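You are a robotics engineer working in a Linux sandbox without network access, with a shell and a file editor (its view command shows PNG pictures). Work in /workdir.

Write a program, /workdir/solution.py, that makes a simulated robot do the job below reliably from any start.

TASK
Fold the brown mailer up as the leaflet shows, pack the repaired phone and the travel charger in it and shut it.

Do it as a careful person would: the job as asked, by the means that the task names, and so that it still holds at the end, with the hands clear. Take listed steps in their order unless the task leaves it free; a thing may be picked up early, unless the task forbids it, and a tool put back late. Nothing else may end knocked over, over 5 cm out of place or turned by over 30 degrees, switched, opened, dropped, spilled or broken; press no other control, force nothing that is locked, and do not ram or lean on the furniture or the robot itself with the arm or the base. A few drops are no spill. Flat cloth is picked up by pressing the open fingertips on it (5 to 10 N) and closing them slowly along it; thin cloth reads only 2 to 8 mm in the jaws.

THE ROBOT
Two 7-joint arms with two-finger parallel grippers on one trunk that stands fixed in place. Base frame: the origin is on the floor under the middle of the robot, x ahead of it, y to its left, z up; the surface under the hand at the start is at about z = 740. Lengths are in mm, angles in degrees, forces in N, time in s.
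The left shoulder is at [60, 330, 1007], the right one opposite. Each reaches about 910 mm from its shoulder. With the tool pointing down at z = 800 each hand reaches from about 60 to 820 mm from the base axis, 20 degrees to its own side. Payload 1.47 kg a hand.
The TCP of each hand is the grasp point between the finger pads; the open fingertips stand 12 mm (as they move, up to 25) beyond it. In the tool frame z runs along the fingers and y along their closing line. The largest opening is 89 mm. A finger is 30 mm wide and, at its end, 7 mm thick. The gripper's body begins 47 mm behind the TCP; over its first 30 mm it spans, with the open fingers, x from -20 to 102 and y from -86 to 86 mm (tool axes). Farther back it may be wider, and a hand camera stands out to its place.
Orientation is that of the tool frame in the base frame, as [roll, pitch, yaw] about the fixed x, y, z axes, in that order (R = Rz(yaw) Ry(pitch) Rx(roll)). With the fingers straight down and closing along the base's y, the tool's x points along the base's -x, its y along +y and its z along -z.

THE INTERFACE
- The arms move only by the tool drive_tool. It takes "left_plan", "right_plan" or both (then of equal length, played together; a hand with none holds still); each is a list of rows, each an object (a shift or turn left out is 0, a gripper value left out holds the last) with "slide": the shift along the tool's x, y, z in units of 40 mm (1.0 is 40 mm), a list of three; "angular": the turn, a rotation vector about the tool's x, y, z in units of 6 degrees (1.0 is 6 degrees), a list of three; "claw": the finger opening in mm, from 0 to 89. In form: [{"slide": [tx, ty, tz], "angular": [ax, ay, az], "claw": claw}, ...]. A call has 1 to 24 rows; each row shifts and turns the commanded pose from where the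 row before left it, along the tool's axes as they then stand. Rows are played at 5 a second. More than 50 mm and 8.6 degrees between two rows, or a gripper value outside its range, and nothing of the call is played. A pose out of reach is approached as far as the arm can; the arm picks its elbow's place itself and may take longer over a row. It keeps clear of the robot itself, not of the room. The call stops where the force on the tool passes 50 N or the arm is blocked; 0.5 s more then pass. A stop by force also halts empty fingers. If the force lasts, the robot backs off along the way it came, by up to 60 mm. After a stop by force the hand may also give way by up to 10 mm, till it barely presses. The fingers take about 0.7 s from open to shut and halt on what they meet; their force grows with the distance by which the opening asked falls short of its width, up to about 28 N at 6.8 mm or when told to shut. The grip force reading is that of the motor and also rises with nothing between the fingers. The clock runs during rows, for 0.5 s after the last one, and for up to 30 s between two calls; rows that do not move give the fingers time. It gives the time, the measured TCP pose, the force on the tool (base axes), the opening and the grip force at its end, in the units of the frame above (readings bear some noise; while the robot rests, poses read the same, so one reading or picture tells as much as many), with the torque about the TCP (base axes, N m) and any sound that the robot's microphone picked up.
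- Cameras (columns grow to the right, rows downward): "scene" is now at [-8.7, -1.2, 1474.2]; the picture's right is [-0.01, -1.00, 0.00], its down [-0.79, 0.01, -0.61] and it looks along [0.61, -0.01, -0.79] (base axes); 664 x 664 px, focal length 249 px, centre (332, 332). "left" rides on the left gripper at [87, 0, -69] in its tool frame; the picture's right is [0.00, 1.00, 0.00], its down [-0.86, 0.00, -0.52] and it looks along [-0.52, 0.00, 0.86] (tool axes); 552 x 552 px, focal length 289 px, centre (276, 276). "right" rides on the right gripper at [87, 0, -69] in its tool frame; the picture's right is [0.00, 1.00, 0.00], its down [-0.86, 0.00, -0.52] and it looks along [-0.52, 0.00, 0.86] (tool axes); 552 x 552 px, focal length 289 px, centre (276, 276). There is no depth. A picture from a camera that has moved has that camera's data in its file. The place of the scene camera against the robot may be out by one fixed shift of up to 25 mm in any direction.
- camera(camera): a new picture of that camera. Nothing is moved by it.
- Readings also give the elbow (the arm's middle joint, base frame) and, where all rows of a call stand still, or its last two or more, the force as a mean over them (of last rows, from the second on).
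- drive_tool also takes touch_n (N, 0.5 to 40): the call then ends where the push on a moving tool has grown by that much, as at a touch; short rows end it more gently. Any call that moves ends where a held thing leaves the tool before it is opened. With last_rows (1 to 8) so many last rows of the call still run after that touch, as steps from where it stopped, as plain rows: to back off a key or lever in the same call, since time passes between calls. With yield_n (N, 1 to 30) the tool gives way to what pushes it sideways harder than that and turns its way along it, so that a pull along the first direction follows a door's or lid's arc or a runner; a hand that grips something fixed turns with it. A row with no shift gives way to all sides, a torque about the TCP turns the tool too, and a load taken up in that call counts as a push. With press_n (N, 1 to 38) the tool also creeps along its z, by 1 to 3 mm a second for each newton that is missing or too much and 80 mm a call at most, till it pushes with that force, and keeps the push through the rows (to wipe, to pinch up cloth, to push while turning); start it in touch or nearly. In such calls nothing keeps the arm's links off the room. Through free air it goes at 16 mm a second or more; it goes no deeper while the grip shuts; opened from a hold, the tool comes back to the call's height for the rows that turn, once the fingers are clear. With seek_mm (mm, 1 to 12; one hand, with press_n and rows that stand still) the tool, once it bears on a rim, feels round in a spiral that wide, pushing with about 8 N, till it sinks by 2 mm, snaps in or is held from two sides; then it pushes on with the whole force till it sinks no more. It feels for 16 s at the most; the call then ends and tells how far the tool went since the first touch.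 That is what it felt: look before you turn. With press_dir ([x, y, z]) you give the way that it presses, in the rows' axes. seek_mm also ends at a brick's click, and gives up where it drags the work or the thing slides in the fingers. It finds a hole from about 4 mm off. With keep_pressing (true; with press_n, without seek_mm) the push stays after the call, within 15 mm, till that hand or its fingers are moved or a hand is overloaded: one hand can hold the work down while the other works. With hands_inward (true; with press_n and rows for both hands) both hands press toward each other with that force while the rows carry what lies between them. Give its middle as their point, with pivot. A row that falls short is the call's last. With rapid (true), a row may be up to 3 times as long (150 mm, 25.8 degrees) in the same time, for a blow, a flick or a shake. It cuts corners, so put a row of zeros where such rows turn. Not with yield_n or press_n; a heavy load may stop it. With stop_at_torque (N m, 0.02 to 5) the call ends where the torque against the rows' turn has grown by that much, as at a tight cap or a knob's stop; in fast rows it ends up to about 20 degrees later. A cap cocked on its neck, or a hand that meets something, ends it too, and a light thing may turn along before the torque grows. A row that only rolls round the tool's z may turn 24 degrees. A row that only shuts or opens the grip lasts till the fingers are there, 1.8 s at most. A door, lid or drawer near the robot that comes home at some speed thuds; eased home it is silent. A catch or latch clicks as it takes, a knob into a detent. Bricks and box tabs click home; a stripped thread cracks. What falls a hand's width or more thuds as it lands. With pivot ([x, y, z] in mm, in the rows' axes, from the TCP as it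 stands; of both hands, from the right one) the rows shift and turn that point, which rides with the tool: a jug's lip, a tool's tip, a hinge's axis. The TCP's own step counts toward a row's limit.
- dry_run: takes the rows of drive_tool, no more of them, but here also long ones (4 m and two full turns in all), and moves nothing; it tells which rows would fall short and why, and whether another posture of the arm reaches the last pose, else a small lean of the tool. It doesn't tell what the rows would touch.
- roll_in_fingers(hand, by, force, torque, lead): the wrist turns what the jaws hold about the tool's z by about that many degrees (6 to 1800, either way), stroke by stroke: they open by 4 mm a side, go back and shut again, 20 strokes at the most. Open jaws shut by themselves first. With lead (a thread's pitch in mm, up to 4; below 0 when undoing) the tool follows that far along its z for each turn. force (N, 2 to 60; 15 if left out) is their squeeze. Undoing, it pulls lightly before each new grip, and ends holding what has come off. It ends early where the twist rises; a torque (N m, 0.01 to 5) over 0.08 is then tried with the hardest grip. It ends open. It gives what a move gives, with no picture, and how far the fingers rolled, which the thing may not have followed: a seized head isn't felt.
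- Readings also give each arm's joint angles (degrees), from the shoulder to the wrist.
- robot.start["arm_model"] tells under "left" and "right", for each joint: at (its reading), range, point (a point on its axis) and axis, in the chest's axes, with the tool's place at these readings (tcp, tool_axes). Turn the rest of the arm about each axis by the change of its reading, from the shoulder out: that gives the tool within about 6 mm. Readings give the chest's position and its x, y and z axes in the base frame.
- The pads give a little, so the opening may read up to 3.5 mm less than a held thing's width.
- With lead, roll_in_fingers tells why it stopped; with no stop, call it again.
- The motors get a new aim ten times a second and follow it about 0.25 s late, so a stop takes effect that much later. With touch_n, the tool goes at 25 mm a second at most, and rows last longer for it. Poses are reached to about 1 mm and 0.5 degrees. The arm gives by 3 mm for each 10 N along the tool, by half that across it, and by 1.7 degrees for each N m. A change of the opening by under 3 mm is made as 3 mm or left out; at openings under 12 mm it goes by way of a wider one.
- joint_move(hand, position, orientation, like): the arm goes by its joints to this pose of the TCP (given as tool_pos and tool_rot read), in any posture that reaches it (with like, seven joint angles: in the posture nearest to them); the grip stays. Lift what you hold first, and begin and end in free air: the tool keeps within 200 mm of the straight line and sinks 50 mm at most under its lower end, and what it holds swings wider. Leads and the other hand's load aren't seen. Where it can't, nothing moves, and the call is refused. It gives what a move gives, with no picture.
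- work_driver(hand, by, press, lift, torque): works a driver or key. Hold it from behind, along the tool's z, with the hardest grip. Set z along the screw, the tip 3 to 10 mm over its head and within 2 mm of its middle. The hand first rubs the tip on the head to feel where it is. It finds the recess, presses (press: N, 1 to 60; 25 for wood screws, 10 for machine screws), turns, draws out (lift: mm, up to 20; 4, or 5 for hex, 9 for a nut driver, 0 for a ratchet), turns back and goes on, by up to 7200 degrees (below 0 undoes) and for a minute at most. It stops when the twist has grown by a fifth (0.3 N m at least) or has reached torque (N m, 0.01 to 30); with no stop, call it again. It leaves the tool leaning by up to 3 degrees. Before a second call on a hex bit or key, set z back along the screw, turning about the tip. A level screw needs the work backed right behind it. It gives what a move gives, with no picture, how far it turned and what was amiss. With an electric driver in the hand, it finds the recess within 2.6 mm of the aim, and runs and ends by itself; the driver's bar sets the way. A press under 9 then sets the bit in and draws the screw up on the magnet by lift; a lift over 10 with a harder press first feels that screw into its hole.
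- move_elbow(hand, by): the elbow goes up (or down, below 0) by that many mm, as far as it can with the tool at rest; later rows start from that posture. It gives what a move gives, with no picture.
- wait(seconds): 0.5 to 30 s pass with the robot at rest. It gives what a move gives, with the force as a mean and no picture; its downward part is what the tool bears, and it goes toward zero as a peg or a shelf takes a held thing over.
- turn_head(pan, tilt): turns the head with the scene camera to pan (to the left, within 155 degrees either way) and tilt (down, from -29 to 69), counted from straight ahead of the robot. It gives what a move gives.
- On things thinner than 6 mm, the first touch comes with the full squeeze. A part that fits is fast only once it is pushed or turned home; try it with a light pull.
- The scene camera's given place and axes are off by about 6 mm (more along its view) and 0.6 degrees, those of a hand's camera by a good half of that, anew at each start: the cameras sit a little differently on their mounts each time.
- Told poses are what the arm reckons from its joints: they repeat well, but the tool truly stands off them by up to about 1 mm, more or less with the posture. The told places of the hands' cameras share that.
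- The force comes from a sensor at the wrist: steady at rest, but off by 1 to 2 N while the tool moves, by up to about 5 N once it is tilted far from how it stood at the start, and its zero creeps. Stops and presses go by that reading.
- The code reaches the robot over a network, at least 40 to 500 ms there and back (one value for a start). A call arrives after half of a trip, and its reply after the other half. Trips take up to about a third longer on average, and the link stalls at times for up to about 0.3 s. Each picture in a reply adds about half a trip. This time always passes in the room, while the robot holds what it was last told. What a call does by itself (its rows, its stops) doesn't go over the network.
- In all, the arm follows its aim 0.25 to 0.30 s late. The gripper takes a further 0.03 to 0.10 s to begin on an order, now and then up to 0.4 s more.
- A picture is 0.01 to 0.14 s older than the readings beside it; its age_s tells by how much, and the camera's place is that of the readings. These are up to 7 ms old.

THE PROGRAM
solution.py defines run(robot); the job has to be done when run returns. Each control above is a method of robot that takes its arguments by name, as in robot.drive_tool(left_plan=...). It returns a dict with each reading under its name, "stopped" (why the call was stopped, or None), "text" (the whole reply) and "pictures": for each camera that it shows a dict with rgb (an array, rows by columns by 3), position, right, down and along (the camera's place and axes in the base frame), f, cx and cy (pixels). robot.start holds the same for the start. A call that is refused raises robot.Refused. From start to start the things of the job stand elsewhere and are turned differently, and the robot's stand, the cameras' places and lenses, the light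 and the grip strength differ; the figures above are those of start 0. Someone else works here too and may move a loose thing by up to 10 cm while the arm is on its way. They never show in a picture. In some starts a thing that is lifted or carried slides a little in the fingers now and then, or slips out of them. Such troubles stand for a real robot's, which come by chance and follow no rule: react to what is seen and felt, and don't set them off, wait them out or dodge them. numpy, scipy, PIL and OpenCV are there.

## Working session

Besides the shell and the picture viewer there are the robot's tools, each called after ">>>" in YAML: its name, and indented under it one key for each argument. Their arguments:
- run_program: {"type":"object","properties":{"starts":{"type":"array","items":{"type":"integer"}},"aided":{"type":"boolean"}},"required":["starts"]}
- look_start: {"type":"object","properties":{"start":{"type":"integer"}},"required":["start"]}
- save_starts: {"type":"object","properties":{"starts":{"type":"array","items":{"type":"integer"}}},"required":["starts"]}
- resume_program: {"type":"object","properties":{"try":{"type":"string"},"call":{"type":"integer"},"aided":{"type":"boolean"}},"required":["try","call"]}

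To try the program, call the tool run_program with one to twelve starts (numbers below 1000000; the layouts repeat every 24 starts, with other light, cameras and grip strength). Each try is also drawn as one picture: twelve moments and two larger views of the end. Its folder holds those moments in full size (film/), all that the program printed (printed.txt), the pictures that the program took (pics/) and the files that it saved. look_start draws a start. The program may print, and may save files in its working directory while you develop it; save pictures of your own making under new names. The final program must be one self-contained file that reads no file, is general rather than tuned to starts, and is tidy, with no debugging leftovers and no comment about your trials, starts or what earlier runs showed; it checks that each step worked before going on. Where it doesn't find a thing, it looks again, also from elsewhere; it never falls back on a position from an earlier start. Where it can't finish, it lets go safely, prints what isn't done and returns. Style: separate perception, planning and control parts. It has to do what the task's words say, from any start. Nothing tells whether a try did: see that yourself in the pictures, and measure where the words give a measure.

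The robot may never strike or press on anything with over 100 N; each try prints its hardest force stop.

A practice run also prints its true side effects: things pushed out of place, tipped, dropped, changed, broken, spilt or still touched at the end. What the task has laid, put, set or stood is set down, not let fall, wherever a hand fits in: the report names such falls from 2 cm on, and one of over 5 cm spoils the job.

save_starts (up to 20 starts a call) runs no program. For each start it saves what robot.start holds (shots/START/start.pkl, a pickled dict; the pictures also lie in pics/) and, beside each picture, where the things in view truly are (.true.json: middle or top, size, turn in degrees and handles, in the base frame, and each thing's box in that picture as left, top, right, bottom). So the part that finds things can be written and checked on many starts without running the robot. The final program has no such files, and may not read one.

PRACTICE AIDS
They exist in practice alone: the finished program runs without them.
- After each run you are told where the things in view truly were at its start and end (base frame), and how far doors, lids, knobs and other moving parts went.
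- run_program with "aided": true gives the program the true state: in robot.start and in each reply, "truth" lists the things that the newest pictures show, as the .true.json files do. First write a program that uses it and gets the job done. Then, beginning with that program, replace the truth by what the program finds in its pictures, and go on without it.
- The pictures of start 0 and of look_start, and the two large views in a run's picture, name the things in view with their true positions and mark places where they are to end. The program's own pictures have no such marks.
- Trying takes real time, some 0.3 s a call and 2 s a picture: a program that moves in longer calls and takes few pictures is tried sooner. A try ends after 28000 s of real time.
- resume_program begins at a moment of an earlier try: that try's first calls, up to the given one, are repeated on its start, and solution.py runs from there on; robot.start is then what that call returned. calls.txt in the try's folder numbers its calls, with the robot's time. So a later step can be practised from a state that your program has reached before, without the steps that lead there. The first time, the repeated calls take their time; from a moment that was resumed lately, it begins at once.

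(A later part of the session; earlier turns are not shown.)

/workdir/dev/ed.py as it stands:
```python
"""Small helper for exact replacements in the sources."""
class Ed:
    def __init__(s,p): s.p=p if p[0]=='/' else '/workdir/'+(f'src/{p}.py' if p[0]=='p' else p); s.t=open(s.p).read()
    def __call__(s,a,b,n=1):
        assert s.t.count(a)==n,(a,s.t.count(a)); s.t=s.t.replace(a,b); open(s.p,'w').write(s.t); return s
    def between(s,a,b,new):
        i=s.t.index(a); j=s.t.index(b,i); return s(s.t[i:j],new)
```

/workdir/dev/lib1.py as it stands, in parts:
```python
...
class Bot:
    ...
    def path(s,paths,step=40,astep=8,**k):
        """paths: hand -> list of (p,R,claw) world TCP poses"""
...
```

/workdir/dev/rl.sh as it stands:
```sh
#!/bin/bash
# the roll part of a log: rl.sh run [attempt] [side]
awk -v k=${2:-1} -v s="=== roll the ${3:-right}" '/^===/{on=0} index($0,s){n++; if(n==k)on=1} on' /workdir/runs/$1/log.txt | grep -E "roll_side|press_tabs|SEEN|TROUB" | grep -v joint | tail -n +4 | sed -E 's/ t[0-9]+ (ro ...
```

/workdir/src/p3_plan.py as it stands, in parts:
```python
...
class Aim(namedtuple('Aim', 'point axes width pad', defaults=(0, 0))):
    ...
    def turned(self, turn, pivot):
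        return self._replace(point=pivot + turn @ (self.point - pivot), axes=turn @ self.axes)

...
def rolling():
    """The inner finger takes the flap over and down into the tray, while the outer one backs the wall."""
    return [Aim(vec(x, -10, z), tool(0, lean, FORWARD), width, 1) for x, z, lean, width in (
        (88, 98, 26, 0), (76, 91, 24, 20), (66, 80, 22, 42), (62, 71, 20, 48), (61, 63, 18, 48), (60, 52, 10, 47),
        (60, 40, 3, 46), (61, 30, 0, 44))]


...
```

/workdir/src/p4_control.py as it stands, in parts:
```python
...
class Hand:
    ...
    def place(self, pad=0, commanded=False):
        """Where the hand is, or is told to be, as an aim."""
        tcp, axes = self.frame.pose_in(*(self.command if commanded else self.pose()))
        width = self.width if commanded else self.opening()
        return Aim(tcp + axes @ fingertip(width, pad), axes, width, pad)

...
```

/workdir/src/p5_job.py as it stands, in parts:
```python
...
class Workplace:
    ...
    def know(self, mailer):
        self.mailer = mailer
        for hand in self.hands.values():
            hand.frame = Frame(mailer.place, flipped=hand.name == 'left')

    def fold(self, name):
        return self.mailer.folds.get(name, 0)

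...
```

```bash
cd /workdir; cat src/p4_control.py; cat src/p1_model.py
```

```text
# ======================================================================== control

GIVE = 0.55  # mm that the arm gives for each newton
SWINGS, CARRY_SWINGS = (0, 20, 40, 55, 70), (0, 30, 55)  # how far the elbow may swing outward


class Slipped(Trouble):
    """What the hand carried has left it."""


class Link:
    """The line to the robot, with its latest readings."""

    def __init__(self, robot):
        self.robot, self.readings, self.clicks = robot, robot.start, 0

    def call(self, name, **arguments):
        try:
            reply = getattr(self.robot, name)(**arguments)
        except self.robot.Refused as refusal:
            raise Trouble(f'{name} was refused: {refusal}') from None
        if 'left_tool_pos' in reply:
            self.readings = reply
        self.clicks += sum(line.count('click') for line in reply['text'].splitlines() if 'heard' in line)
        return reply

    def wait(self, seconds):
        self.call('wait', seconds=seconds)

    def picture(self, camera):
        return self.call('camera', camera=camera)['pictures'][camera]


class Hand:
    """One hand. Aims, shifts and forces are in its present frame."""

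    def __init__(self, link, name):
        self.link, self.name = link, name
        self.frame = self.home = Frame(STATION, flipped=name == 'left')
        self.arm = Arm(link.robot.start, name)
        self.width, self.zero, self.command = self.opening(), np.zeros(3), self.pose()
        self.hold, self.pinching, self.partner = None, False, None

    @contextmanager
    def working_in(self, frame):
        before, self.frame = self.frame, frame
        try:
            yield
        finally:
            self.frame = before

    def reading(self, name):
        return np.array(self.link.readings[f'{self.name}_{name}'])

    def pose(self):
        return self.reading('tool_pos'), Rotation.from_euler('xyz', self.reading('tool_rot'), degrees=True).as_matrix()

    def opening(self):
        return float(self.reading('grip_width'))

    def force(self):
        """The force that the work puts on the tool."""
        return (self.reading('contact_force') - self.zero) @ self.frame.axes

    def place(self, pad=0, commanded=False):
        """Where the hand is, or is told to be, as an aim."""
        tcp, axes = self.frame.pose_in(*(self.command if commanded else self.pose()))
        width = self.width if commanded else self.opening()
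        return Aim(tcp + axes @ fingertip(width, pad), axes, width, pad)

    def settle(self):
        """In free air: takes the present pose as the commanded one and the present force as none."""
        self.command, self.zero = self.pose(), self.reading('contact_force')

    def resync(self, loaded=True):
        """Works out the commanded pose after a call that ended by itself."""
        (tcp, axes), load = self.pose(), self.reading('contact_force') - self.zero
        self.command = tcp - (GIVE * load if loaded and np.linalg.norm(load) > 2.5 else 0), axes

    def check_hold(self):
        if self.hold and not (self.opening() > 0.6 if self.pinching else self.force()[2] > 3):
            self.resync()
            self.hold = None
            raise Trouble(f'the {self.name} hand has lost its hold')

    def target(self, aim):
        return self.frame.pose_out(aim.point - aim.axes @ fingertip(aim.width, aim.pad), aim.axes)

    def row(self, tcp, axes, width):
        """The row that leads toward a pose; the commanded pose follows it."""
        here, now = self.command
        slide, turn = (tcp - here) @ now, turn_between(now, axes)
        slide *= min(1, 49 / (np.linalg.norm(slide) + 1e-9))
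        turn *= min(1, (23 if np.abs(turn[:2]).max() < 1e-3 else 8.5) / (np.linalg.norm(turn) + 1e-9))
        row = {'slide': (slide / 40).tolist(), 'angular': (turn / 6).tolist()}
        if width != self.width:
            row['claw'] = self.width = float(width)
        self.command = here + now @ slide, now @ Rotation.from_rotvec(np.radians(turn)).as_matrix()
        return row

    def go(self, aims, step=40, turn=8, touch=None, carrying=False, rows=24):
        """Moves through the aims, in rows of at most step and turn. True if a touch ended the move.

        Before every so many rows it makes sure that the other hand still has its hold.
        """
        stops, (here, now) = [], self.command
        for aim in aims:
            tcp, axes = self.target(aim)
            spin = turn_between(now, axes)
            count = int(np.ceil(max(np.linalg.norm(tcp - here) / step, np.linalg.norm(spin) / turn, 1)))
            stops += [(here + (tcp - here) * part, now @ Rotation.from_rotvec(np.radians(spin * part)).as_matrix(),
                       aim.width) for part in np.arange(1, count + 1) / count]
            here, now = tcp, axes
        for _ in range(40):
            if not stops:
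                return False
            self.partner.check_hold()
            plan = {f'{self.name}_plan': [self.row(*stop) for stop in stops[:rows]]}
            reply = self.link.call('drive_tool', **plan, **({'touch_n': touch} if touch else {}))
            stopped = reply['stopped']
            if stopped and 'left the tool' in stopped:
                self.resync(loaded=False)
                if carrying:
                    raise Slipped('the load slipped from the fingers')
                stops = stops[max(0, int(re.search(r'row (\d+)|$', stopped).group(1) or 1) - 1):]
            elif stopped or 'out of reach' in reply['text']:
                self.resync(loaded='now the measured' not in (stopped or ''))
                if touch and stopped and 'as was asked' in stopped:
                    return True
                short = re.search(r'.*out of reach.*|$', reply['text']).group()
                raise Trouble(f'the {self.name} hand was stopped: {stopped or short}')
            else:
                stops = stops[rows:]
        raise Trouble(f'the {self.name} hand does not get on')

    def shift(self, offset, **how):
        aim = self.place(commanded=True)
        return self.go([aim.moved(*offset)], **how)

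    def grip(self, width):
        """Sets the opening with the TCP at rest, and gives the opening reached."""
        self.link.call('drive_tool', **{f'{self.name}_plan': [{'claw': float(width)}]})
        self.width = width
        return self.opening()

    def push(self, force, rounds=3, tolerance=2):
        """Shifts the hand till it pushes with this force."""
        for _ in range(rounds):
            missing = vec(*force) + self.force()
            if np.abs(missing).max() < tolerance:
                break
            self.shift(missing * 0.5, step=6)

    def ease(self):
        self.push((0, 0, 0))
        self.resync()

    def keep_pressing(self, force):
        down = -self.command[1][2]
        self.link.call('drive_tool', **{f'{self.name}_plan': [{}] * 2}, press_n=force, keep_pressing=True,
                       press_dir=down.tolist())
        self.resync()

    def swing_to(self, pose, joints):
        """One move by the joints. True if it got there."""
        try:
            reply = self.link.call('joint_move', hand=self.name, position=pose[0].tolist(), like=joints.tolist(),
                                   orientation=Rotation.from_matrix(pose[1]).as_euler('xyz', degrees=True).tolist())
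        except Trouble:
            return False
        self.settle()
        return not reply['stopped']

    def enter(self, aims, swings=SWINGS):
        """Goes by the joints to the first aim, in a posture that suits all of them."""
        poses = [self.target(aim) for aim in aims]
        if aims[0].width != self.width:
            self.grip(aims[0].width)
        for _, joints in self.arm.postures(poses, swings):
            for stop in self.arm.passage(self.reading('joint angles'), joints):
                self.swing_to(self.arm.forward(stop), stop)
            if self.swing_to(poses[0], joints):
                return
        raise Trouble(f'the {self.name} arm does not get into a posture for its next move')

    def touch_down(self, aim, by=(), above=10, below=9):
        """Comes down on an aim, by way of others, till it touches, and gives the height at which it did."""
        self.go([*by, aim.moved(z=above)])
        self.settle()
        if not self.go([aim.moved(z=-below)], step=4, touch=2):
            raise Trouble(f'the {self.name} hand felt nothing where it came down')
        return self.place(aim.pad).point[2]

    def press(self, aim, force, by=()):
        """Holds the work down at an aim, and keeps doing so while the other hand works."""
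        by = by or [aim._replace(point=vec(*aim.point[:2], 110))]
        self.enter([aim.aside(), by[0], aim])
        self.touch_down(aim, by)
        self.push(force, rounds=4)
        self.keep_pressing(-force[2])
        self.hold = aim

    def pinch(self, aim, width, later=(), swings=SWINGS, aside=(-10, 160)):
        """Takes card by its faces, coming along the fingers with that opening."""
        around = aim.opened(width)
        self.enter([around.aside(*aside), around.drawn_back(100), around, *later], swings)
        self.go([around.drawn_back(100), around.drawn_back(45)])
        self.settle()
        self.hold, self.pinching = aim, True
        if self.go([around], touch=6):
            raise Trouble(f'the {self.name} fingers met the edge of the card')
        self.grip(15)
        if self.grip(0) < 0.6:
            raise Trouble(f'the {self.name} fingers found no card')

    def withdraw(self):
        """Eases off, lets go, and leaves for the place beside the mailer: along the fingers, or up from a press."""
        pressing = self.hold and not self.pinching
        if self.hold:
            self.ease()
        if self.pinching:
            self.grip(min(WIDE, round(self.opening()) + 26))
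        self.hold, self.pinching = None, False
        with self.working_in(self.home):
            aim = self.place(commanded=True)
            if aim.point[0] < 235 or aim.point[2] < 140:
                back = aim.drawn_back(80) if aim.point[2] < 140 and not pressing else aim
                x, y, z = back.point
                self.go([back._replace(point=vec(*point)) for point in (
                    (x, y, z), (x, y, max(z, 115)), (max(x, 260), y, max(z, 150)),
                    (max(x, 260), np.clip(y, -50, 20), max(z, 150)))])

    def rest(self):
        """Goes out of the head camera's view of the bench."""
        with self.working_in(self.home):
            if np.linalg.norm(self.place().point - REST.point) > 25:
                self.enter([REST.opened(self.width)], swings=(30, 55))


def drag_along(link, ways, force):
    """The hands press down at the first of their aims, in the base frame, and go through the others in step."""
    plans = {}
    for hand, aims in ways.items():
        with hand.working_in(WORLD):
            hand.enter([aims[0].moved(z=100)] + aims[::4], CARRY_SWINGS)
            hand.touch_down(aims[0])
            hand.command = hand.target(aims[0])
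            plans[f'{hand.name}_plan'] = [hand.row(*hand.target(aim), aim.width) for aim in aims[:1] * 5 + aims]
    link.call('drive_tool', **plans, press_n=force, touch_n=force + 18)
    for hand in ways:
        hand.resync()
        with hand.working_in(WORLD):
            aim = hand.place(commanded=True)
            hand.go([aim.moved(z=30), aim.moved(*50 * unit(hand.arm.shoulder[:2] - aim.point[:2]), 115)])
"""Folds the brown mailer as its leaflet shows, packs the phone and the charger, and shuts it.

Lengths are in mm, angles in degrees, forces in N. The mailer's frame has its origin on the bench
under the middle of the base, y toward the lid and x toward the right side wall.
"""
import re
from collections import namedtuple
from contextlib import contextmanager, suppress
from copy import copy
from functools import partial
from itertools import cycle, islice, permutations, product

import cv2
import numpy as np
from scipy.spatial.transform import Rotation


class Trouble(Exception):
    """Something did not go as planned; the step may be tried again."""


# ======================================================================== geometry

def vec(*values):
    return np.array(values, float)


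def unit(v):
    return v / np.linalg.norm(v, axis=-1, keepdims=True)


def rot(axis, degrees):
    axis = np.eye(3)['xyz'.index(axis)] if isinstance(axis, str) else unit(vec(*axis))
    cross = np.array([[0, -axis[2], axis[1]], [axis[2], 0, -axis[0]], [-axis[1], axis[0], 0]])
    angle = np.radians(degrees)
    return np.eye(3) + np.sin(angle) * cross + (1 - np.cos(angle)) * cross @ cross


def turn_between(a, b):
    """The rotation vector, in degrees about the axes a, that leads to the axes b."""
    return np.degrees(Rotation.from_matrix(a.T @ b).as_rotvec())


def heading(degrees):
    return rot('z', degrees)[:, 0]


def wrap(degrees, period=360):
    return (degrees + period / 2) % period - period / 2


def ramp(x, xs, ys):
    return float(np.interp(x, xs, ys))


def span(first, last, step):
    """Evenly spaced values from first to last, both included, at most step apart."""
    return np.linspace(first, last, int(np.ceil(abs(last - first) / step)) + 1)


def rectangle(x0, x1, y0, y1):
    return [(x0, y0), (x1, y0), (x1, y1), (x0, y1)]


def within(points, outline, margin=0):
    """Which points lie in a convex outline, or less than the margin outside it."""
    corners = np.array(outline, float)
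    sides = unit(np.roll(corners, -1, 0) - corners)
    offsets = points[..., None, :2] - corners
    left = sides[:, 0] * offsets[..., 1] - sides[:, 1] * offsets[..., 0]
    return (left >= -margin).all(-1) | (left <= margin).all(-1)


BENCH = 740.0
UP = vec(0, 0, 1)


class Frame:
    """A place (x, y, yaw) on the bench. A flipped frame mirrors x, so that one plan serves both hands."""

    def __init__(self, place, flipped=False):
        sign = -1 if flipped else 1
        self.origin = vec(place[0], place[1], BENCH)
        self.axes = rot('z', place[2]) @ np.diag([sign, 1, 1])
        self.jaws = np.diag([1, sign, 1])

    def point_out(self, point):
        return self.origin + point @ self.axes.T

    def point_in(self, point):
        return (point - self.origin) @ self.axes

    def pose_out(self, point, axes):
        return self.point_out(point), self.axes @ axes @ self.jaws

    def pose_in(self, point, axes):
        return self.point_in(point), self.axes.T @ axes @ self.jaws


WORLD = Frame((0, 0, 0))


# ======================================================================== models

CARD = 2.7
SIDES = {'right': 1, 'left': -1}
Panel = namedtuple('Panel', 'parent hinge axis outline')


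def mailer_panels():
    """The panels of the flat blank, each with the crease that joins it to its parent."""
    panels = {
        'base': Panel(None, None, None, rectangle(-98.3, 98.3, -56.5, 56.5)),
        'front': Panel('base', (0, -56.5), (-1, 0), rectangle(-95, 95, -117, -56.5)),
        'back': Panel('base', (0, 56.5), (1, 0), rectangle(-95, 95, 56.5, 117.4)),
        'lid': Panel('back', (0, 117.4), (1, 0), rectangle(-87, 87, 117.4, 227.2)),
        'tuck': Panel('lid', (0, 227.2), (1, 0), [(-82, 227.2), (82, 227.2), (82, 263), (75, 277), (60, 282),
                                                  (-60, 282), (-75, 277), (-82, 263)]),
    }
    ear = [(95, 59.5), (147, 59.5), (147, 99.5), (124, 113.4), (95, 114.8)]
    for side, sign in SIDES.items():
        for name, parent, outline in (
                ('front ear', 'front', [(x, -y) for x, y in ear]),
                ('back ear', 'back', ear),
                ('outer', 'base', rectangle(98.3, 159.3, -58, 58)),
                ('top', f'{side} outer', rectangle(159.3, 166.1, -54, 54)),
                ('inner', f'{side} top', [(166.1, -54), (226.8, -51.3), (226.8, 51.3), (166.1, 54)]),
                ('wing', 'lid', [(87, 120), (105, 126), (126, 144), (138.5, 168), (138.5, 202.5), (87, 220)])):
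            outline = [(sign * x, y) for x, y in outline]
            panels[f'{side} {name}'] = Panel(parent, (outline[0][0], 0), (0, -sign), outline)
    return panels


PANELS = mailer_panels()


def panel_poses(folds):
    """Each panel's middle plane in the mailer's frame, for the given fold angles."""
    poses = {'base': (np.eye(3), UP * CARD / 2)}
    for name, panel in PANELS.items():
        if panel.parent:
            axes, origin = poses[panel.parent]
            turn, hinge = rot((*panel.axis, 0), folds.get(name, 0)), vec(*panel.hinge, 0)
            poses[name] = axes @ turn, origin + axes @ (hinge - turn @ hinge)
    return poses


# The mailer's state: its place (x, y, yaw) and the angles of its folds.
Mailer = namedtuple('Mailer', 'place folds')

# A thing to pack: its size, the axis by which it is held in the mailer, and its seat (x, y, yaw) there.
Thing = namedtuple('Thing', 'name size held_across seat')
PHONE = Thing('phone', (49, 114, 16), 0, (-22.5, -1, 90))
CHARGER = Thing('charger', (38, 52, 20), 1, (59, -1, 0))
STICKER = rectangle(-15.2, 15.2, 17.4, 34.2)

WIDE = 89


def finger_reach(width):
    """How far the fingertips stand beyond the TCP; they swing on 55 mm links."""
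    return np.sqrt(55 ** 2 - (width / 2 - 9) ** 2) - 29.7


def shut_fingers():
    """Points on the surface of the shut fingers, from the middle of their tips, in tool axes."""
    profile = [(0, 0), (6.5, 0), (7, -11), (13, -11), (13, -43)]
    rim = np.vstack([np.linspace(a, b, 14) for a, b in zip(profile, profile[1:])])
    return np.array([(x, sign * y, z) for x in span(-15, 15, 4) for sign in (1, -1) for y, z in rim])


SHUT_FINGERS = shut_fingers()


def damped_step(jacobian, error):
    step = jacobian.T @ np.linalg.solve(jacobian @ jacobian.T + 0.002 * np.eye(len(error)), error)
    return np.degrees(step) / max(1, 2 * np.abs(step).max())


class Arm:
    """The kinematics of one arm, from the robot's own description of it."""

    def __init__(self, start, name):
        model, chest = start['arm_model'][name], np.array(start['chest position'])
        self.outward = -SIDES[name]
        self.home = np.array(model['at'])
        self.low, self.high = np.array(model['range']).T
        self.points, self.axes = np.array(model['point']) + chest, unit(np.array(model['axis']))
        self.tool = np.array(model['tcp']) + chest, np.array(model['tool_axes']).T
        self.shoulder = self.points[0]

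    def forward(self, joints):
        """The TCP, the tool's axes, and each joint's point and axis."""
        turn, shift, points, axes = np.eye(3), np.zeros(3), [], []
        for point, axis, angle in zip(self.points, self.axes, joints - self.home):
            points.append(turn @ point + shift)
            axes.append(turn @ axis)
            step = rot(axis, angle)
            shift, turn = shift + turn @ (point - step @ point), turn @ step
        return turn @ self.tool[0] + shift, turn @ self.tool[1], np.array(points), np.array(axes)

    def solve(self, pose, joints, swing):
        """Joints near the given ones for a pose, with the elbow swung outward by that angle; or None."""
        for _ in range(40):
            tcp, tool_axes, points, axes = self.forward(joints)
            line = points[5] - points[0]
            normal = rot(line, -self.outward * swing) @ unit(np.cross(line, UP))
            error = np.r_[(pose[0] - tcp) / 200, Rotation.from_matrix(pose[1] @ tool_axes.T).as_rotvec(),
                          (points[0] - points[3]) @ normal / 300]
            if np.linalg.norm(error) < 5e-3:
                return joints
            elbow = np.r_[np.cross(axes[:3], points[3] - points[:3]) @ normal / 300, np.zeros(4)]
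            jacobian = np.r_[np.cross(axes, tcp - points).T / 200, axes.T, [elbow]]
            joints = joints + damped_step(jacobian, error)
        return None

    def follow(self, poses, swing):
        """The joints for each of the poses in turn, or None if one is out of reach."""
        point, axes = poses[0]
        wrist = point - 200 * axes[:, 2] - self.shoulder
        twist = 75 * np.sign(swing)
        joints = vec(-self.outward * np.degrees(np.arctan2(wrist[1], wrist[0])) - twist, 6 + swing, twist,
                     132, -swing, 57, 0)
        _, now, _, joint_axes = self.forward(joints)
        joints[6] = (np.degrees(np.arctan2(axes[:, 0] @ now[:, 1], axes[:, 0] @ now[:, 0]))
                     * np.sign(joint_axes[6] @ now[:, 2]))
        path = []
        for pose in poses:
            joints = self.solve(pose, joints, swing)
            if joints is None:
                return None
            path.append(joints)
        path = np.array(path)
        return path - 360 * np.round((path.max(0) + path.min(0) - self.low - self.high) / 720)

    def passage(self, joints, goal):
        """Postures between two, such that the tool neither sinks, tilts nor swings sideways on the way."""
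        count = int(np.abs((goal - joints) / (30, 30, 30, 30, 40, 40, 80)).max()) + 1
        stops, weights = np.linspace(joints, goal, count + 1), vec(0.0001, 0.005, 0.005, 1, 1, 1)
        ends = [np.r_[tcp, axes[:, 2]] for tcp, axes, _, _ in map(self.forward, (joints, goal))]
        line = np.linspace(*ends, count + 1)
        for _, i in product(range(10), range(1, count)):
            stops[i] = (stops[i - 1] + stops[i + 1]) / 2
            for _ in range(2):
                tcp, tool_axes, points, axes = self.forward(stops[i])
                jacobian = np.c_[np.cross(axes, tcp - points), np.cross(axes, tool_axes[:, 2])] * weights
                step = damped_step(jacobian.T, (line[i] - np.r_[tcp, tool_axes[:, 2]]) * weights)
                stops[i] = np.clip(stops[i] + step, self.low + 4, self.high - 4)
        return stops[1:-1]

    def postures(self, poses, swings):
        """(cost, first joints) for the postures that follow all the poses, the most comfortable first."""
        found = []
        for swing in swings:
            path = self.follow(poses, swing)
            margin = -1 if path is None else np.minimum(path - self.low, self.high - path).min()
            if margin > 0:
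                cost = 4 * max(0, 32 - margin) + 0.4 * abs(swing - 20) + 2 * max(0, 26 - path[:, 5].min())
                found.append((cost, path[0]))
        return sorted(found, key=lambda posture: posture[0])
```

```bash
cd /workdir; for r in 074_start4 075_start4; do echo "#### $r"; dev/rl.sh $r; done
```

```text
#### 074_start4
 SEEN 58 follow_mailer r [467.6 -6.4 -91.4] B=84 ERR [0.4 -1.3 -0.4] L-5 scnan cl0.74 (1.7s)
532:385 r[254.7 -2.9 178.5] w0 F[-0.4 -0.1 0.] [lF[0 1 9]] box=(-0,1,0) 
534:386 r[259.1 -28.4 30.2] w0 F[-0.3 -0.5 -0.4] [lF[1 1 9]] B=84 
535:387 l[71.5 65.2 84.] w3 F[-1.1 -0.1 1.4] L=4 
536:389 l[86. 65.3 106.4] w3 F[-0.6 -0.1 -0.3] B=81 L=3 LO=2 LT=1 box=(-3,2,0) tilt=9 
537:390 r[209.3 -27.9 20.2] w0 F[-0.4 -0.9 -0.5] [lF[-1 0 0]] LI=1 box=(-3,3,0) 
538:391 l[72.2 65.2 84.5] w3 F[-0.1 -0.1 0.3] B=86 L=4 LO=1 RO=14 RT=7 RI=6 box=(-1,1,0) tilt=2 
539:392 l[71.9 66.4 84.] w3 F[3.2 0.3 11.] L=5 RO=13 tilt=3 
540:392 l[72. 66.3 84.] w3 F[0.4 0.8 10.3] 
541:394 r[96.5 -9.2 105.7] w0 F[0.8 -0.3 0.1] [lF[0 1 11]] RFE=89 RBE=89 RO=89 box=(-1,2,0) 
542:395 r[82.1 -9.5 31.] w43 F[-0.6 0.9 1.7] [lF[1 0 10]] F=84 B=84 LW=1 RFE=90 RBE=90 RO=90 RT=83 RI=56 box=(-1,1,-1) tilt=0 
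543:397 r[93.9 -9.8 13.1] w9 F[-3.6 2.4 -0.7] [lF[0 0 10]] LW=0 RT=71 RI=110 box=(-1,1,0) 
544:400 r[94. -9.8 13.1] w9 F[-3.6 2.4 -0.8] [lF[0 0 10]] RI=109 box=(-0,1,0) 
545:400 r[94. -9.8 13.1] w9 F[-3.4 2.1 -0.3] [lF[-1 0 10]] 
546:403 r[94.1 -9.7 11.6] w9 F[-1.8 0.9 4.4] [lF[-1 0 10]] RT=74 RI=106 
547:403 r[94.1 -9.5 7.] w9 F[-1.8 1.1 4.5] [lF[-1 1 10]] RT=75 RI=105 
548:403 r[94.1 -9.2 3.2] w9 F[-1.1 0.8 5.] [lF[-1 1 10]] RT=76 RI=104 
549:403 r[94. -9.6 2.7] w9 F[0.9 -1.4 12.1] [lF[-1 1 10]] RT=79 RI=101 
550:403 r[93.8 -9.4 2.4] w10 F[4.2 -4.4 22.3] [lF[-1 1 10]] RT=80 
551:403 r[93.2 -9. 1.9] w10 F[6.3 -7.3 32.6] [lF[-1 1 9]] 
 SEEN 59 follow_mailer r [466.6 -8. -91.1] ERR [1. -0.4 -0.1] L-6 RFE-5 RBE-6 RO-90 RT-78 RI-101 scnan cl0.60 (0.3s)
#### 075_start4
462:405 r[260.6 -17.2 149.9] w0 F[0.1 -0.3 0.] 
 SEEN 43 follow_mailer r [462.9 -1.6 -92.6] B=84 ERR [0.7 -1. 0.4] L-6 scnan cl0.73 (5.2s)
480:409 r[254.6 -2.8 178.1] w0 F[0.2 0.1 0.2] [lF[1 1 9]] box=(-1,1,-0) 
482:410 r[259.5 -27.4 29.8] w0 F[0.2 0.2 0.6] [lF[0 1 10]] 
483:411 l[72.3 66.4 84.4] w3 F[-0.5 0.1 1.] B=83 L=5 box=(-2,1,-0) 
484:413 l[85.7 65.8 105.9] w3 F[-0.3 -0.1 -0.5] B=81 L=3 LO=2 LT=1 LI=1 box=(-3,4,1) tilt=9 
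485:414 r[210.2 -27.9 20.2] w0 F[0.5 -0.3 -0.2] [lF[0 0 0]] LO=3 
486:415 l[71.4 66.1 84.4] w3 F[0.4 -0.1 0.3] B=87 L=4 LO=1 RO=13 RT=7 RI=6 box=(-1,2,-0) tilt=3 
487:416 l[71.2 67.8 84.3] w3 F[2. 0.8 11.7] B=86 L=6 tilt=4 
488:416 l[71.2 67.9 84.3] w3 F[1.2 0.4 11.4] 
489:418 l[71.3 58.7 84.4] w3 F[1.3 0.1 11.7] B=90 RT=8 RI=7 tilt=2 
490:419 r[108.4 -8.9 104.1] w0 F[25.6 -5. 1.9] [lF[27 10 9]] B=92 L=21 LO=4 LW=10 RFE=87 RBE=89 RO=78 RT=-6 RI=-9 RW=-21 box=(-34,-5,-7) tilt=17 
491:420 r[83.4 -9.4 29.4] w43 F[-0.4 1.8 1.6] [lF[0 -2 8]] F=83 B=83 L=12 LO=1 LW=0 RFE=90 RBE=90 RO=90 RT=78 RI=62 RW=-7 box=(-0,-6,-0) tilt=0 
492:422 r[94.9 -9.5 12.] w9 F[-2.7 3. -2.4] [lF[-1 0 8]] RT=70 RI=110 
493:425 r[95.1 -9.5 12.2] w9 F[-2.4 2.7 -2.2] [lF[-1 0 8]] box=(1,-6,-0) tilt=1 
494:425 r[95.1 -9.5 12.2] w9 F[-2.1 2.5 -2.2] [lF[0 0 8]] 
495:396 r[95.4 -9.6 10.2] w9 F[1. 0.2 4.2] [lF[-2 0 8]] tilt=0 
496:396 r[95.4 -9.6 10.1] w9 F[4.8 -2.8 15.7] [lF[-2 0 7]] 
497:396 r[95.3 -9.5 10.] w9 F[7.6 -5.5 25.1] [lF[-2 0 7]] RT=71 RI=109 
498:396 r[95. -8.6 2.3] w9 F[3.2 -0.7 14.9] [lF[-1 0 8]] RT=72 RI=108 box=(1,-5,-0) 
499:396 r[94.8 -8.5 2.2] w10 F[5.8 -2.8 24.5] [lF[-2 0 7]] 
500:396 r[94.2 -8.5 1.8] w11 F[9.3 -6.3 34.6] [lF[-2 0 7]] 
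501:390 r[98.1 -12.1 5.2] w10 F[-5.2 4.2 -1.2] [lF[-4 -2 7]] box=(3,-8,-0) tilt=1 
502:390 r[97.9 -10.4 4.8] w9 F[-1. 1.8 0.2] [lF[-3 -1 7]] box=(3,-7,-0) 
503:391 r[98. -10.5 4.7] w18 F[0.2 1.7 0.] [lF[-3 -1 7]] RT=71 box=(2,-7,-0) 
504:392 r[98.2 -10.3 24.] w18 F[0.3 1.4 -0.2] [lF[-3 -1 7]] L=13 box=(2,-7,1) 
505:393 r[97.4 -10.3 24.3] w9 F[-2. 2.5 -0.2] [lF[-3 -1 7]] RI=109 box=(3,-7,1) 
506:396 r[97.1 -10.2 22.2] w9 F[1.2 0.3 4.9] [lF[-4 -1 7]] L=12 tilt=0 
507:396 r[97. -10.2 22.] w9 F[2.7 -2.9 14.6] [lF[-4 -1 7]] 
508:396 r[96.9 -10.1 21.9] w9 F[5.8 -5.6 25.1] [lF[-4 -1 6]] RT=72 box=(2,-6,1) 
509:396 r[96.7 -9.4 19.9] w9 F[6.6 -6.1 30.5] [lF[-4 -1 6]] RT=73 RI=107 
 SEEN 44 follow_mailer r None scnan cl0.52 (3.4s)
 SEEN 45 follow_mailer rr None scnan cl0.51 (6.4s)
```

```bash
cd /workdir; for r in 075_start10 075_start23 075_start20; do echo "#### $r"; dev/rl.sh $r; done
```

```text
#### 075_start10
 SEEN 46 follow_mailer r [444.8 -4.4 -91.7] B=85 ERR [1.4 -0.2 0.3] scnan cl0.78 (4.0s)
481:409 r[254.4 -8.2 178.3] w0 F[-0. 0.3 0.2] [lF[0 0 9]] box=(-1,0,-0) 
483:410 r[259.7 -28.3 30.8] w0 F[-0.1 -0. 0.1] [lF[0 0 9]] box=(-1,-1,-0) 
484:411 l[71.5 61.4 84.2] w3 F[-0.4 0.1 1.8] box=(-1,0,-0) 
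485:413 l[86.1 62.1 106.4] w3 F[0.5 -0.3 -0.3] B=83 L=1 LO=2 LT=1 LI=1 box=(-4,2,-0) tilt=9 
486:414 r[209.7 -27.5 21.1] w0 F[-0.1 0.2 -0.2] [lF[0 0 -1]] B=82 LO=3 box=(-5,3,-0) 
487:415 l[72.1 61.5 84.8] w3 F[0.6 0.5 0.3] B=88 L=2 LO=1 RO=14 RT=7 RI=6 box=(-2,1,-0) tilt=1 
488:416 l[72.1 62.1 84.1] w3 F[1.7 0.4 10.4] L=3 RO=13 tilt=2 
489:418 l[72.4 55.6 84.2] w3 F[2.5 0.3 10.6] B=91 RO=14 RT=8 RI=7 tilt=1 
490:419 r[97.5 -9.4 106.3] w0 F[0.7 0.7 0.5] [lF[1 0 10]] B=90 RFE=89 RBE=89 RO=88 RT=7 RI=6 box=(-1,0,-0) tilt=0 
491:420 r[82.6 -9.6 31.6] w45 F[-0.9 -0.2 2.6] [lF[1 0 10]] RFE=90 RBE=90 RO=90 RT=92 RI=44 box=(-2,0,-0) 
492:422 r[91.8 -9. 15.4] w15 F[-5.9 1.6 3.8] [lF[0 0 10]] F=85 RFE=89 RO=89 RT=73 RI=100 box=(-0,0,-0) 
493:425 r[93.7 -9.1 15.2] w11 F[-4. 1.6 4.3] [lF[0 0 10]] RFE=90 RO=90 RT=70 RI=110 
494:425 r[93.3 -9.3 14.8] w14 F[-5.7 0.7 4.3] [lF[-1 0 9]] box=(1,0,-0) 
495:425 r[95.6 -9.3 14.1] w10 F[-0.3 -0.4 3.8] [lF[-1 0 9]] F=88 RT=80 RI=100 heard: click, click
496:425 r[95.6 -9.3 14.1] w10 F[-0.4 -0.3 3.5] [lF[-1 0 9]] 
 SEEN 47 follow_mailer r [445. -5.4 -91.8] ERR [1.4 1.1 0.2] scnan cl0.73 (0.3s)
#### 075_start23
 SEEN 55 follow_mailer r [444.1 -1.1 -90.4] B=84 ERR [0.1 0.1 -0.4] L-6 scnan cl0.75 (4.1s)
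558:409 r[254.4 -5.2 178.] w0 F[-0.4 0.4 -0.1] [lF[0 0 10]] box=(-0,-0,0) 
560:410 r[260.1 -27.3 31.4] w0 F[0.1 0. 0.2] [lF[0 1 10]] L=5 
561:411 l[71.2 64. 85.1] w3 F[-0. -0.6 0.7] 
562:413 l[86.1 64.2 105.9] w3 F[-0.5 -0.3 -0.7] B=81 L=4 LO=2 LT=1 box=(-4,2,0) tilt=9 
563:414 r[209.4 -26.6 20.8] w0 F[-0.2 -0.2 0.] [lF[0 0 0]] L=3 LI=1 box=(-3,3,0) 
564:415 l[71.5 63.7 85.2] w3 F[0.5 -0.4 0.4] B=87 L=4 LO=1 RO=14 RT=7 RI=6 box=(-1,1,0) tilt=2 
565:416 l[71.5 65.2 85.1] w3 F[1.5 0.7 10.9] B=86 L=6 RO=13 tilt=3 
566:418 l[71.6 56.5 85.3] w3 F[1.8 0.1 11.6] B=92 RT=8 RI=7 
567:419 r[112.5 -6.4 108.2] w0 F[38.4 -9.2 10.1] [lF[33 10 14]] L=18 LO=3 LW=10 RO=66 RT=6 RI=3 RW=-17 box=(-34,-1,-8) tilt=15 
568:420 r[83.2 -8.7 30.7] w43 F[-1.1 -0.7 1.] [lF[0 -2 8]] B=81 L=14 LO=0 LW=0 RFE=89 RBE=89 RO=88 RT=74 RI=65 RW=-9 box=(-0,-8,0) tilt=0 
569:422 r[95.7 -8.6 13.] w10 F[-2.4 -0. -2.2] [lF[-1 -1 8]] B=82 LFE=85 LO=1 RFE=90 RBE=90 RO=90 RT=69 RI=111 box=(1,-8,0) tilt=1 
570:425 r[95.7 -8.5 13.] w10 F[-1.9 -0. -1.6] [lF[-2 -1 8]] 
571:425 r[95.7 -8.6 13.1] w10 F[-2.2 0.1 -1.7] [lF[-2 -1 8]] RT=68 RI=112 
572:396 r[96. -8.1 10.8] w10 F[-0.5 -0.9 2.] [lF[-2 -2 8]] L=13 tilt=0 
573:396 r[95.7 -7.8 7.7] w10 F[1. -1.2 5.3] [lF[-2 -3 8]] L=12 
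574:396 r[95.6 -7.5 4.1] w10 F[0.7 0.2 5.4] [lF[-2 -3 8]] 
575:396 r[95.7 -7.7 2.7] w10 F[2.4 -1.7 10.9] [lF[-2 -2 8]] 
576:396 r[95.6 -7.6 2.5] w10 F[6.3 -4.8 22.4] [lF[-2 -2 8]] 
577:396 r[94.9 -7.7 2.] w11 F[8.5 -7.7 32.1] [lF[-2 -2 7]] RT=67 
578:390 r[97.6 -11.1 6.] w10 F[-6.5 2.7 -1.1] [lF[-4 -2 7]] RI=113 box=(2,-10,-1) tilt=1 
579:390 r[97. -10.9 5.] w9 F[-0.3 0.5 -0.8] [lF[-4 -2 8]] L=13 
580:391 r[96.5 -10.9 5.] w18 F[-1.5 0.6 -0.6] [lF[-4 -2 7]] RT=65 RI=111 
581:392 r[96.1 -10.6 23.5] w18 F[-1.7 -0.2 -1.4] [lF[-3 -1 8]] L=14 RT=62 box=(2,-9,0) 
582:393 r[96.2 -11.1 23.3] w9 F[-1.4 -0.4 -0.8] [lF[-3 -1 7]] RT=63 RI=117 
583:396 r[96.2 -10.7 21.4] w9 F[0.1 -1.8 4.] [lF[-4 -1 7]] L=13 RI=116 box=(1,-9,0) 
584:396 r[96. -11.3 20.6] w9 F[0.8 -3.8 11.1] [lF[-3 -2 8]] RT=64 box=(1,-8,0) tilt=0 
585:396 r[96. -11.2 20.6] w9 F[4. -7.1 22.3] [lF[-3 -2 7]] 
586:396 r[96. -10.8 19.3] w9 F[6.9 -8.9 30.] [lF[-3 -2 7]] 
 SEEN 56 follow_mailer r None scnan cl0.49 (5.1s)
 SEEN 57 follow_mailer rr None scnan cl0.51 (9.5s)
#### 075_start20
 SEEN 41 follow_mailer r [443.6 -5.2 -91.1] B=86 ERR [-1.8 -0.4 -0.1] scnan cl0.76 (5.0s)
464:409 r[255.5 -7.7 179.1] w0 F[-0.3 -0.1 0.2] [lF[0 1 10]] box=(2,0,0) 
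466:410 r[259.7 -27.3 31.2] w0 F[0. -0.2 0.] [lF[0 1 9]] 
467:411 l[71. 63. 84.9] w3 F[0. 0.6 1.8] 
468:413 l[85.4 63. 107.2] w3 F[0.1 -0. 0.2] B=82 L=1 LO=2 LT=1 box=(-1,2,0) tilt=9 
469:414 r[210.1 -26.8 21.] w0 F[0. -0.1 -0.4] [lF[0 0 0]] LO=3 LI=1 
470:415 l[70.9 62.8 85.7] w3 F[0.3 -0.1 0.4] B=88 L=2 LO=1 RO=14 RT=8 RI=7 box=(1,1,0) tilt=2 
471:416 l[70.9 63.8 84.8] w3 F[2.7 -0.1 10.5] box=(1,1,-1) 
472:416 l[71.1 63.7 84.9] w3 F[-0.1 0.4 11.7] 
473:418 l[71.2 57.3 85.] w3 F[1.2 -0.3 12.4] B=92 tilt=1 
474:419 r[113.3 -7.4 108.2] w0 F[43.1 -12.2 11.8] [lF[33 12 15]] L=15 LO=2 LW=10 RO=64 RI=5 RW=-14 box=(-34,-0,-8) tilt=13 
475:420 r[83. -8.7 31.2] w46 F[-1.4 -0.4 1.1] [lF[0 0 9]] L=6 LFE=86 LBE=83 LO=0 LW=0 RFE=89 RBE=89 RO=89 RT=91 RI=47 RW=-3 box=(-2,-3,-1) tilt=0 
476:422 r[93.7 -8.9 13.4] w10 F[-4.3 0.4 1.2] [lF[0 1 9]] B=87 RFE=90 RBE=90 RO=90 RT=71 RI=109 box=(-1,-3,-1) 
477:425 r[93.7 -8.9 13.4] w10 F[-4.2 0.4 1.1] [lF[0 0 9]] 
478:425 r[93.7 -8.9 13.3] w10 F[-4.2 0.4 0.8] [lF[0 0 9]] RT=72 RI=108 
479:396 r[93.6 -8.9 12.3] w10 F[-4. -0.9 4.9] [lF[0 1 9]] RT=77 RI=104 
480:396 r[93.7 -8.4 8.2] w10 F[-3.7 -0.8 5.] [lF[0 0 9]] RT=78 RI=103 
481:396 r[93.9 -8.2 4.5] w9 F[-3.6 0.5 5.2] [lF[0 0 9]] RI=102 
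482:396 r[93.5 -8.2 2.4] w9 F[-2.1 -1.2 10.9] [lF[0 1 9]] RT=79 RI=101 
483:396 r[93.5 -8.2 2.2] w9 F[1.5 -4.4 21.6] [lF[0 0 8]] F=86 RT=80 RI=100 heard: click, click
 SEEN 42 follow_mailer r [440.8 -2.7 -91.3] ERR [-1.3 0.8 0.7] L-6 scnan cl0.76 (0.4s)
```

```bash
cd /workdir; python - <<'E'
import sys; sys.path.insert(0,'dev')
from ed import Ed
e=Ed('p5_job')
e("""    if not work.latched:  # a leaning back wall would lift its ear against the rolled wall
        holder.go([holder.place(commanded=True).turned(rot('x', 90 - work.fold('back')), BACK_CREASE)], step=3)
    worker.go(aims, step=12)
    worker.go(rolling(), step=6)
""","""    swing_back_wall(work, holder, 85)  # keeps the lid's wing behind the rising flap
    worker.go(aims, step=12)
    worker.go(rolling(), step=6)
    swing_back_wall(work, holder, 90)  # lowers the back ear under the rolled wall
""")
e("""def press_tabs_home(""","""def swing_back_wall(work, holder, angle):
    \"\"\"Sets the back wall to an angle, as long as no rolled wall holds it yet.\"\"\"
    if not work.latched:
        holder.go([holder.place(commanded=True).turned(rot('x', angle - work.fold('back')), BACK_CREASE)], step=3)
        work.know(work.mailer._replace(folds={**work.mailer.folds, 'back': angle}))


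def press_tabs_home(""")
E
awk '/^=== raise the back/{n++} n==1' runs/075_start23/log.txt | head -40 | cut -c1-230
```

```text
=== raise the back wall (resume at 269)
270 t464 raise_back:305 drive r[257.6  -5.9 177.8] w0 F[ 0.5 -0.2  0.1] [lF[ 1 -1 18]] box=(0,1,1) 
271 t465 raise_back:305 joint r[257.9  11.9 167.7] w0 F[0.4 0.2 0.7] q[ -98   49   98  133  -14   56 -136] [lF[ 2 -2 21]]  
272 t467 raise_back:305 joint r[260.1  -9.7 159.6] w0 F[ 0.2 -0.2  0.3] q[ -99   41   84  134   19   61 -134] [lF[ 1 -1 19]]  
273 t470 raise_back:306 drive r[ 66.2 241.2  28.7] w0 F[-0.1  0.2  0.2] [lF[ 1 -1  2]] LO=0 RO=0 box=(-1,1,1) stopped in row 13 (left hand): the force on the tool passed its limit at 50 N (the readings are from after the stop); th
   TROUBLE the right hand was stopped: stopped in row 13 (left hand): the force on the tool passed its limit at 50 N (the readings are from after the stop); the commanded pose is now the measured one
274 t473 attempt:564 drive l[259.8 -38.9 150. ] w89 F[-0.6 -0.9 -0.4]  
275 t478 look:56 drive r[260.5  20.5 151.2] w0 F[0.1 0.3 0.2]  
276 t480 view_from:43 drive r[269.9  19.1 157.2] w89 F[0.1 0.3 0.3]  
277 t481 view_from:43 joint r[264.5  23.7 158.5] w89 F[ 0.1  0.1 -0.1] q[ -94   48   93  132  -13   54 -138]  
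278 t483 view_from:43 joint r[259.9  -9.7 160. ] w89 F[-0.4  0.1 -0.7] q[ -95   54  106  138  -42   64 -142]  
279 t484 view_from:44 drive r[130.2 -10.5 269.7] w89 F[ 0.6 -0.3  0.1]  
280 t484 view:39 camer  
281 t486 view_from:46 drive r[260.1 -10.5 270.1] w89 F[ 0.1 -0.1  0.3]  
   SEEN 39 follow_mailer r [449.1  -0.8 -89.6] B=18 ERR [ 0.8 -0.9 -0.6]  scnan cl0.68 (3.6s)
282 t491 view_from:43 joint r[259.9 -10.1 159.8] w89 F[ 0.4 -0.   0.6] q[ -95   67  104  138  -45   66 -143]  
283 t493 view_from:44 drive r[199.8 -95.4 300. ] w89 F[ 0.1  0.1 -0.2]  
284 t493 view:39 camer  
285 t494 view_from:46 drive r[260.4  -9.8 299.5] w89 F[-0.6 -0.2 -0.3]  
   SEEN 40 follow_mailer rr [449.   -0.8 -89.6] B=18 ERR [ 0.7 -1.  -0.6]  scnan cl0.69 (9.8s)
```

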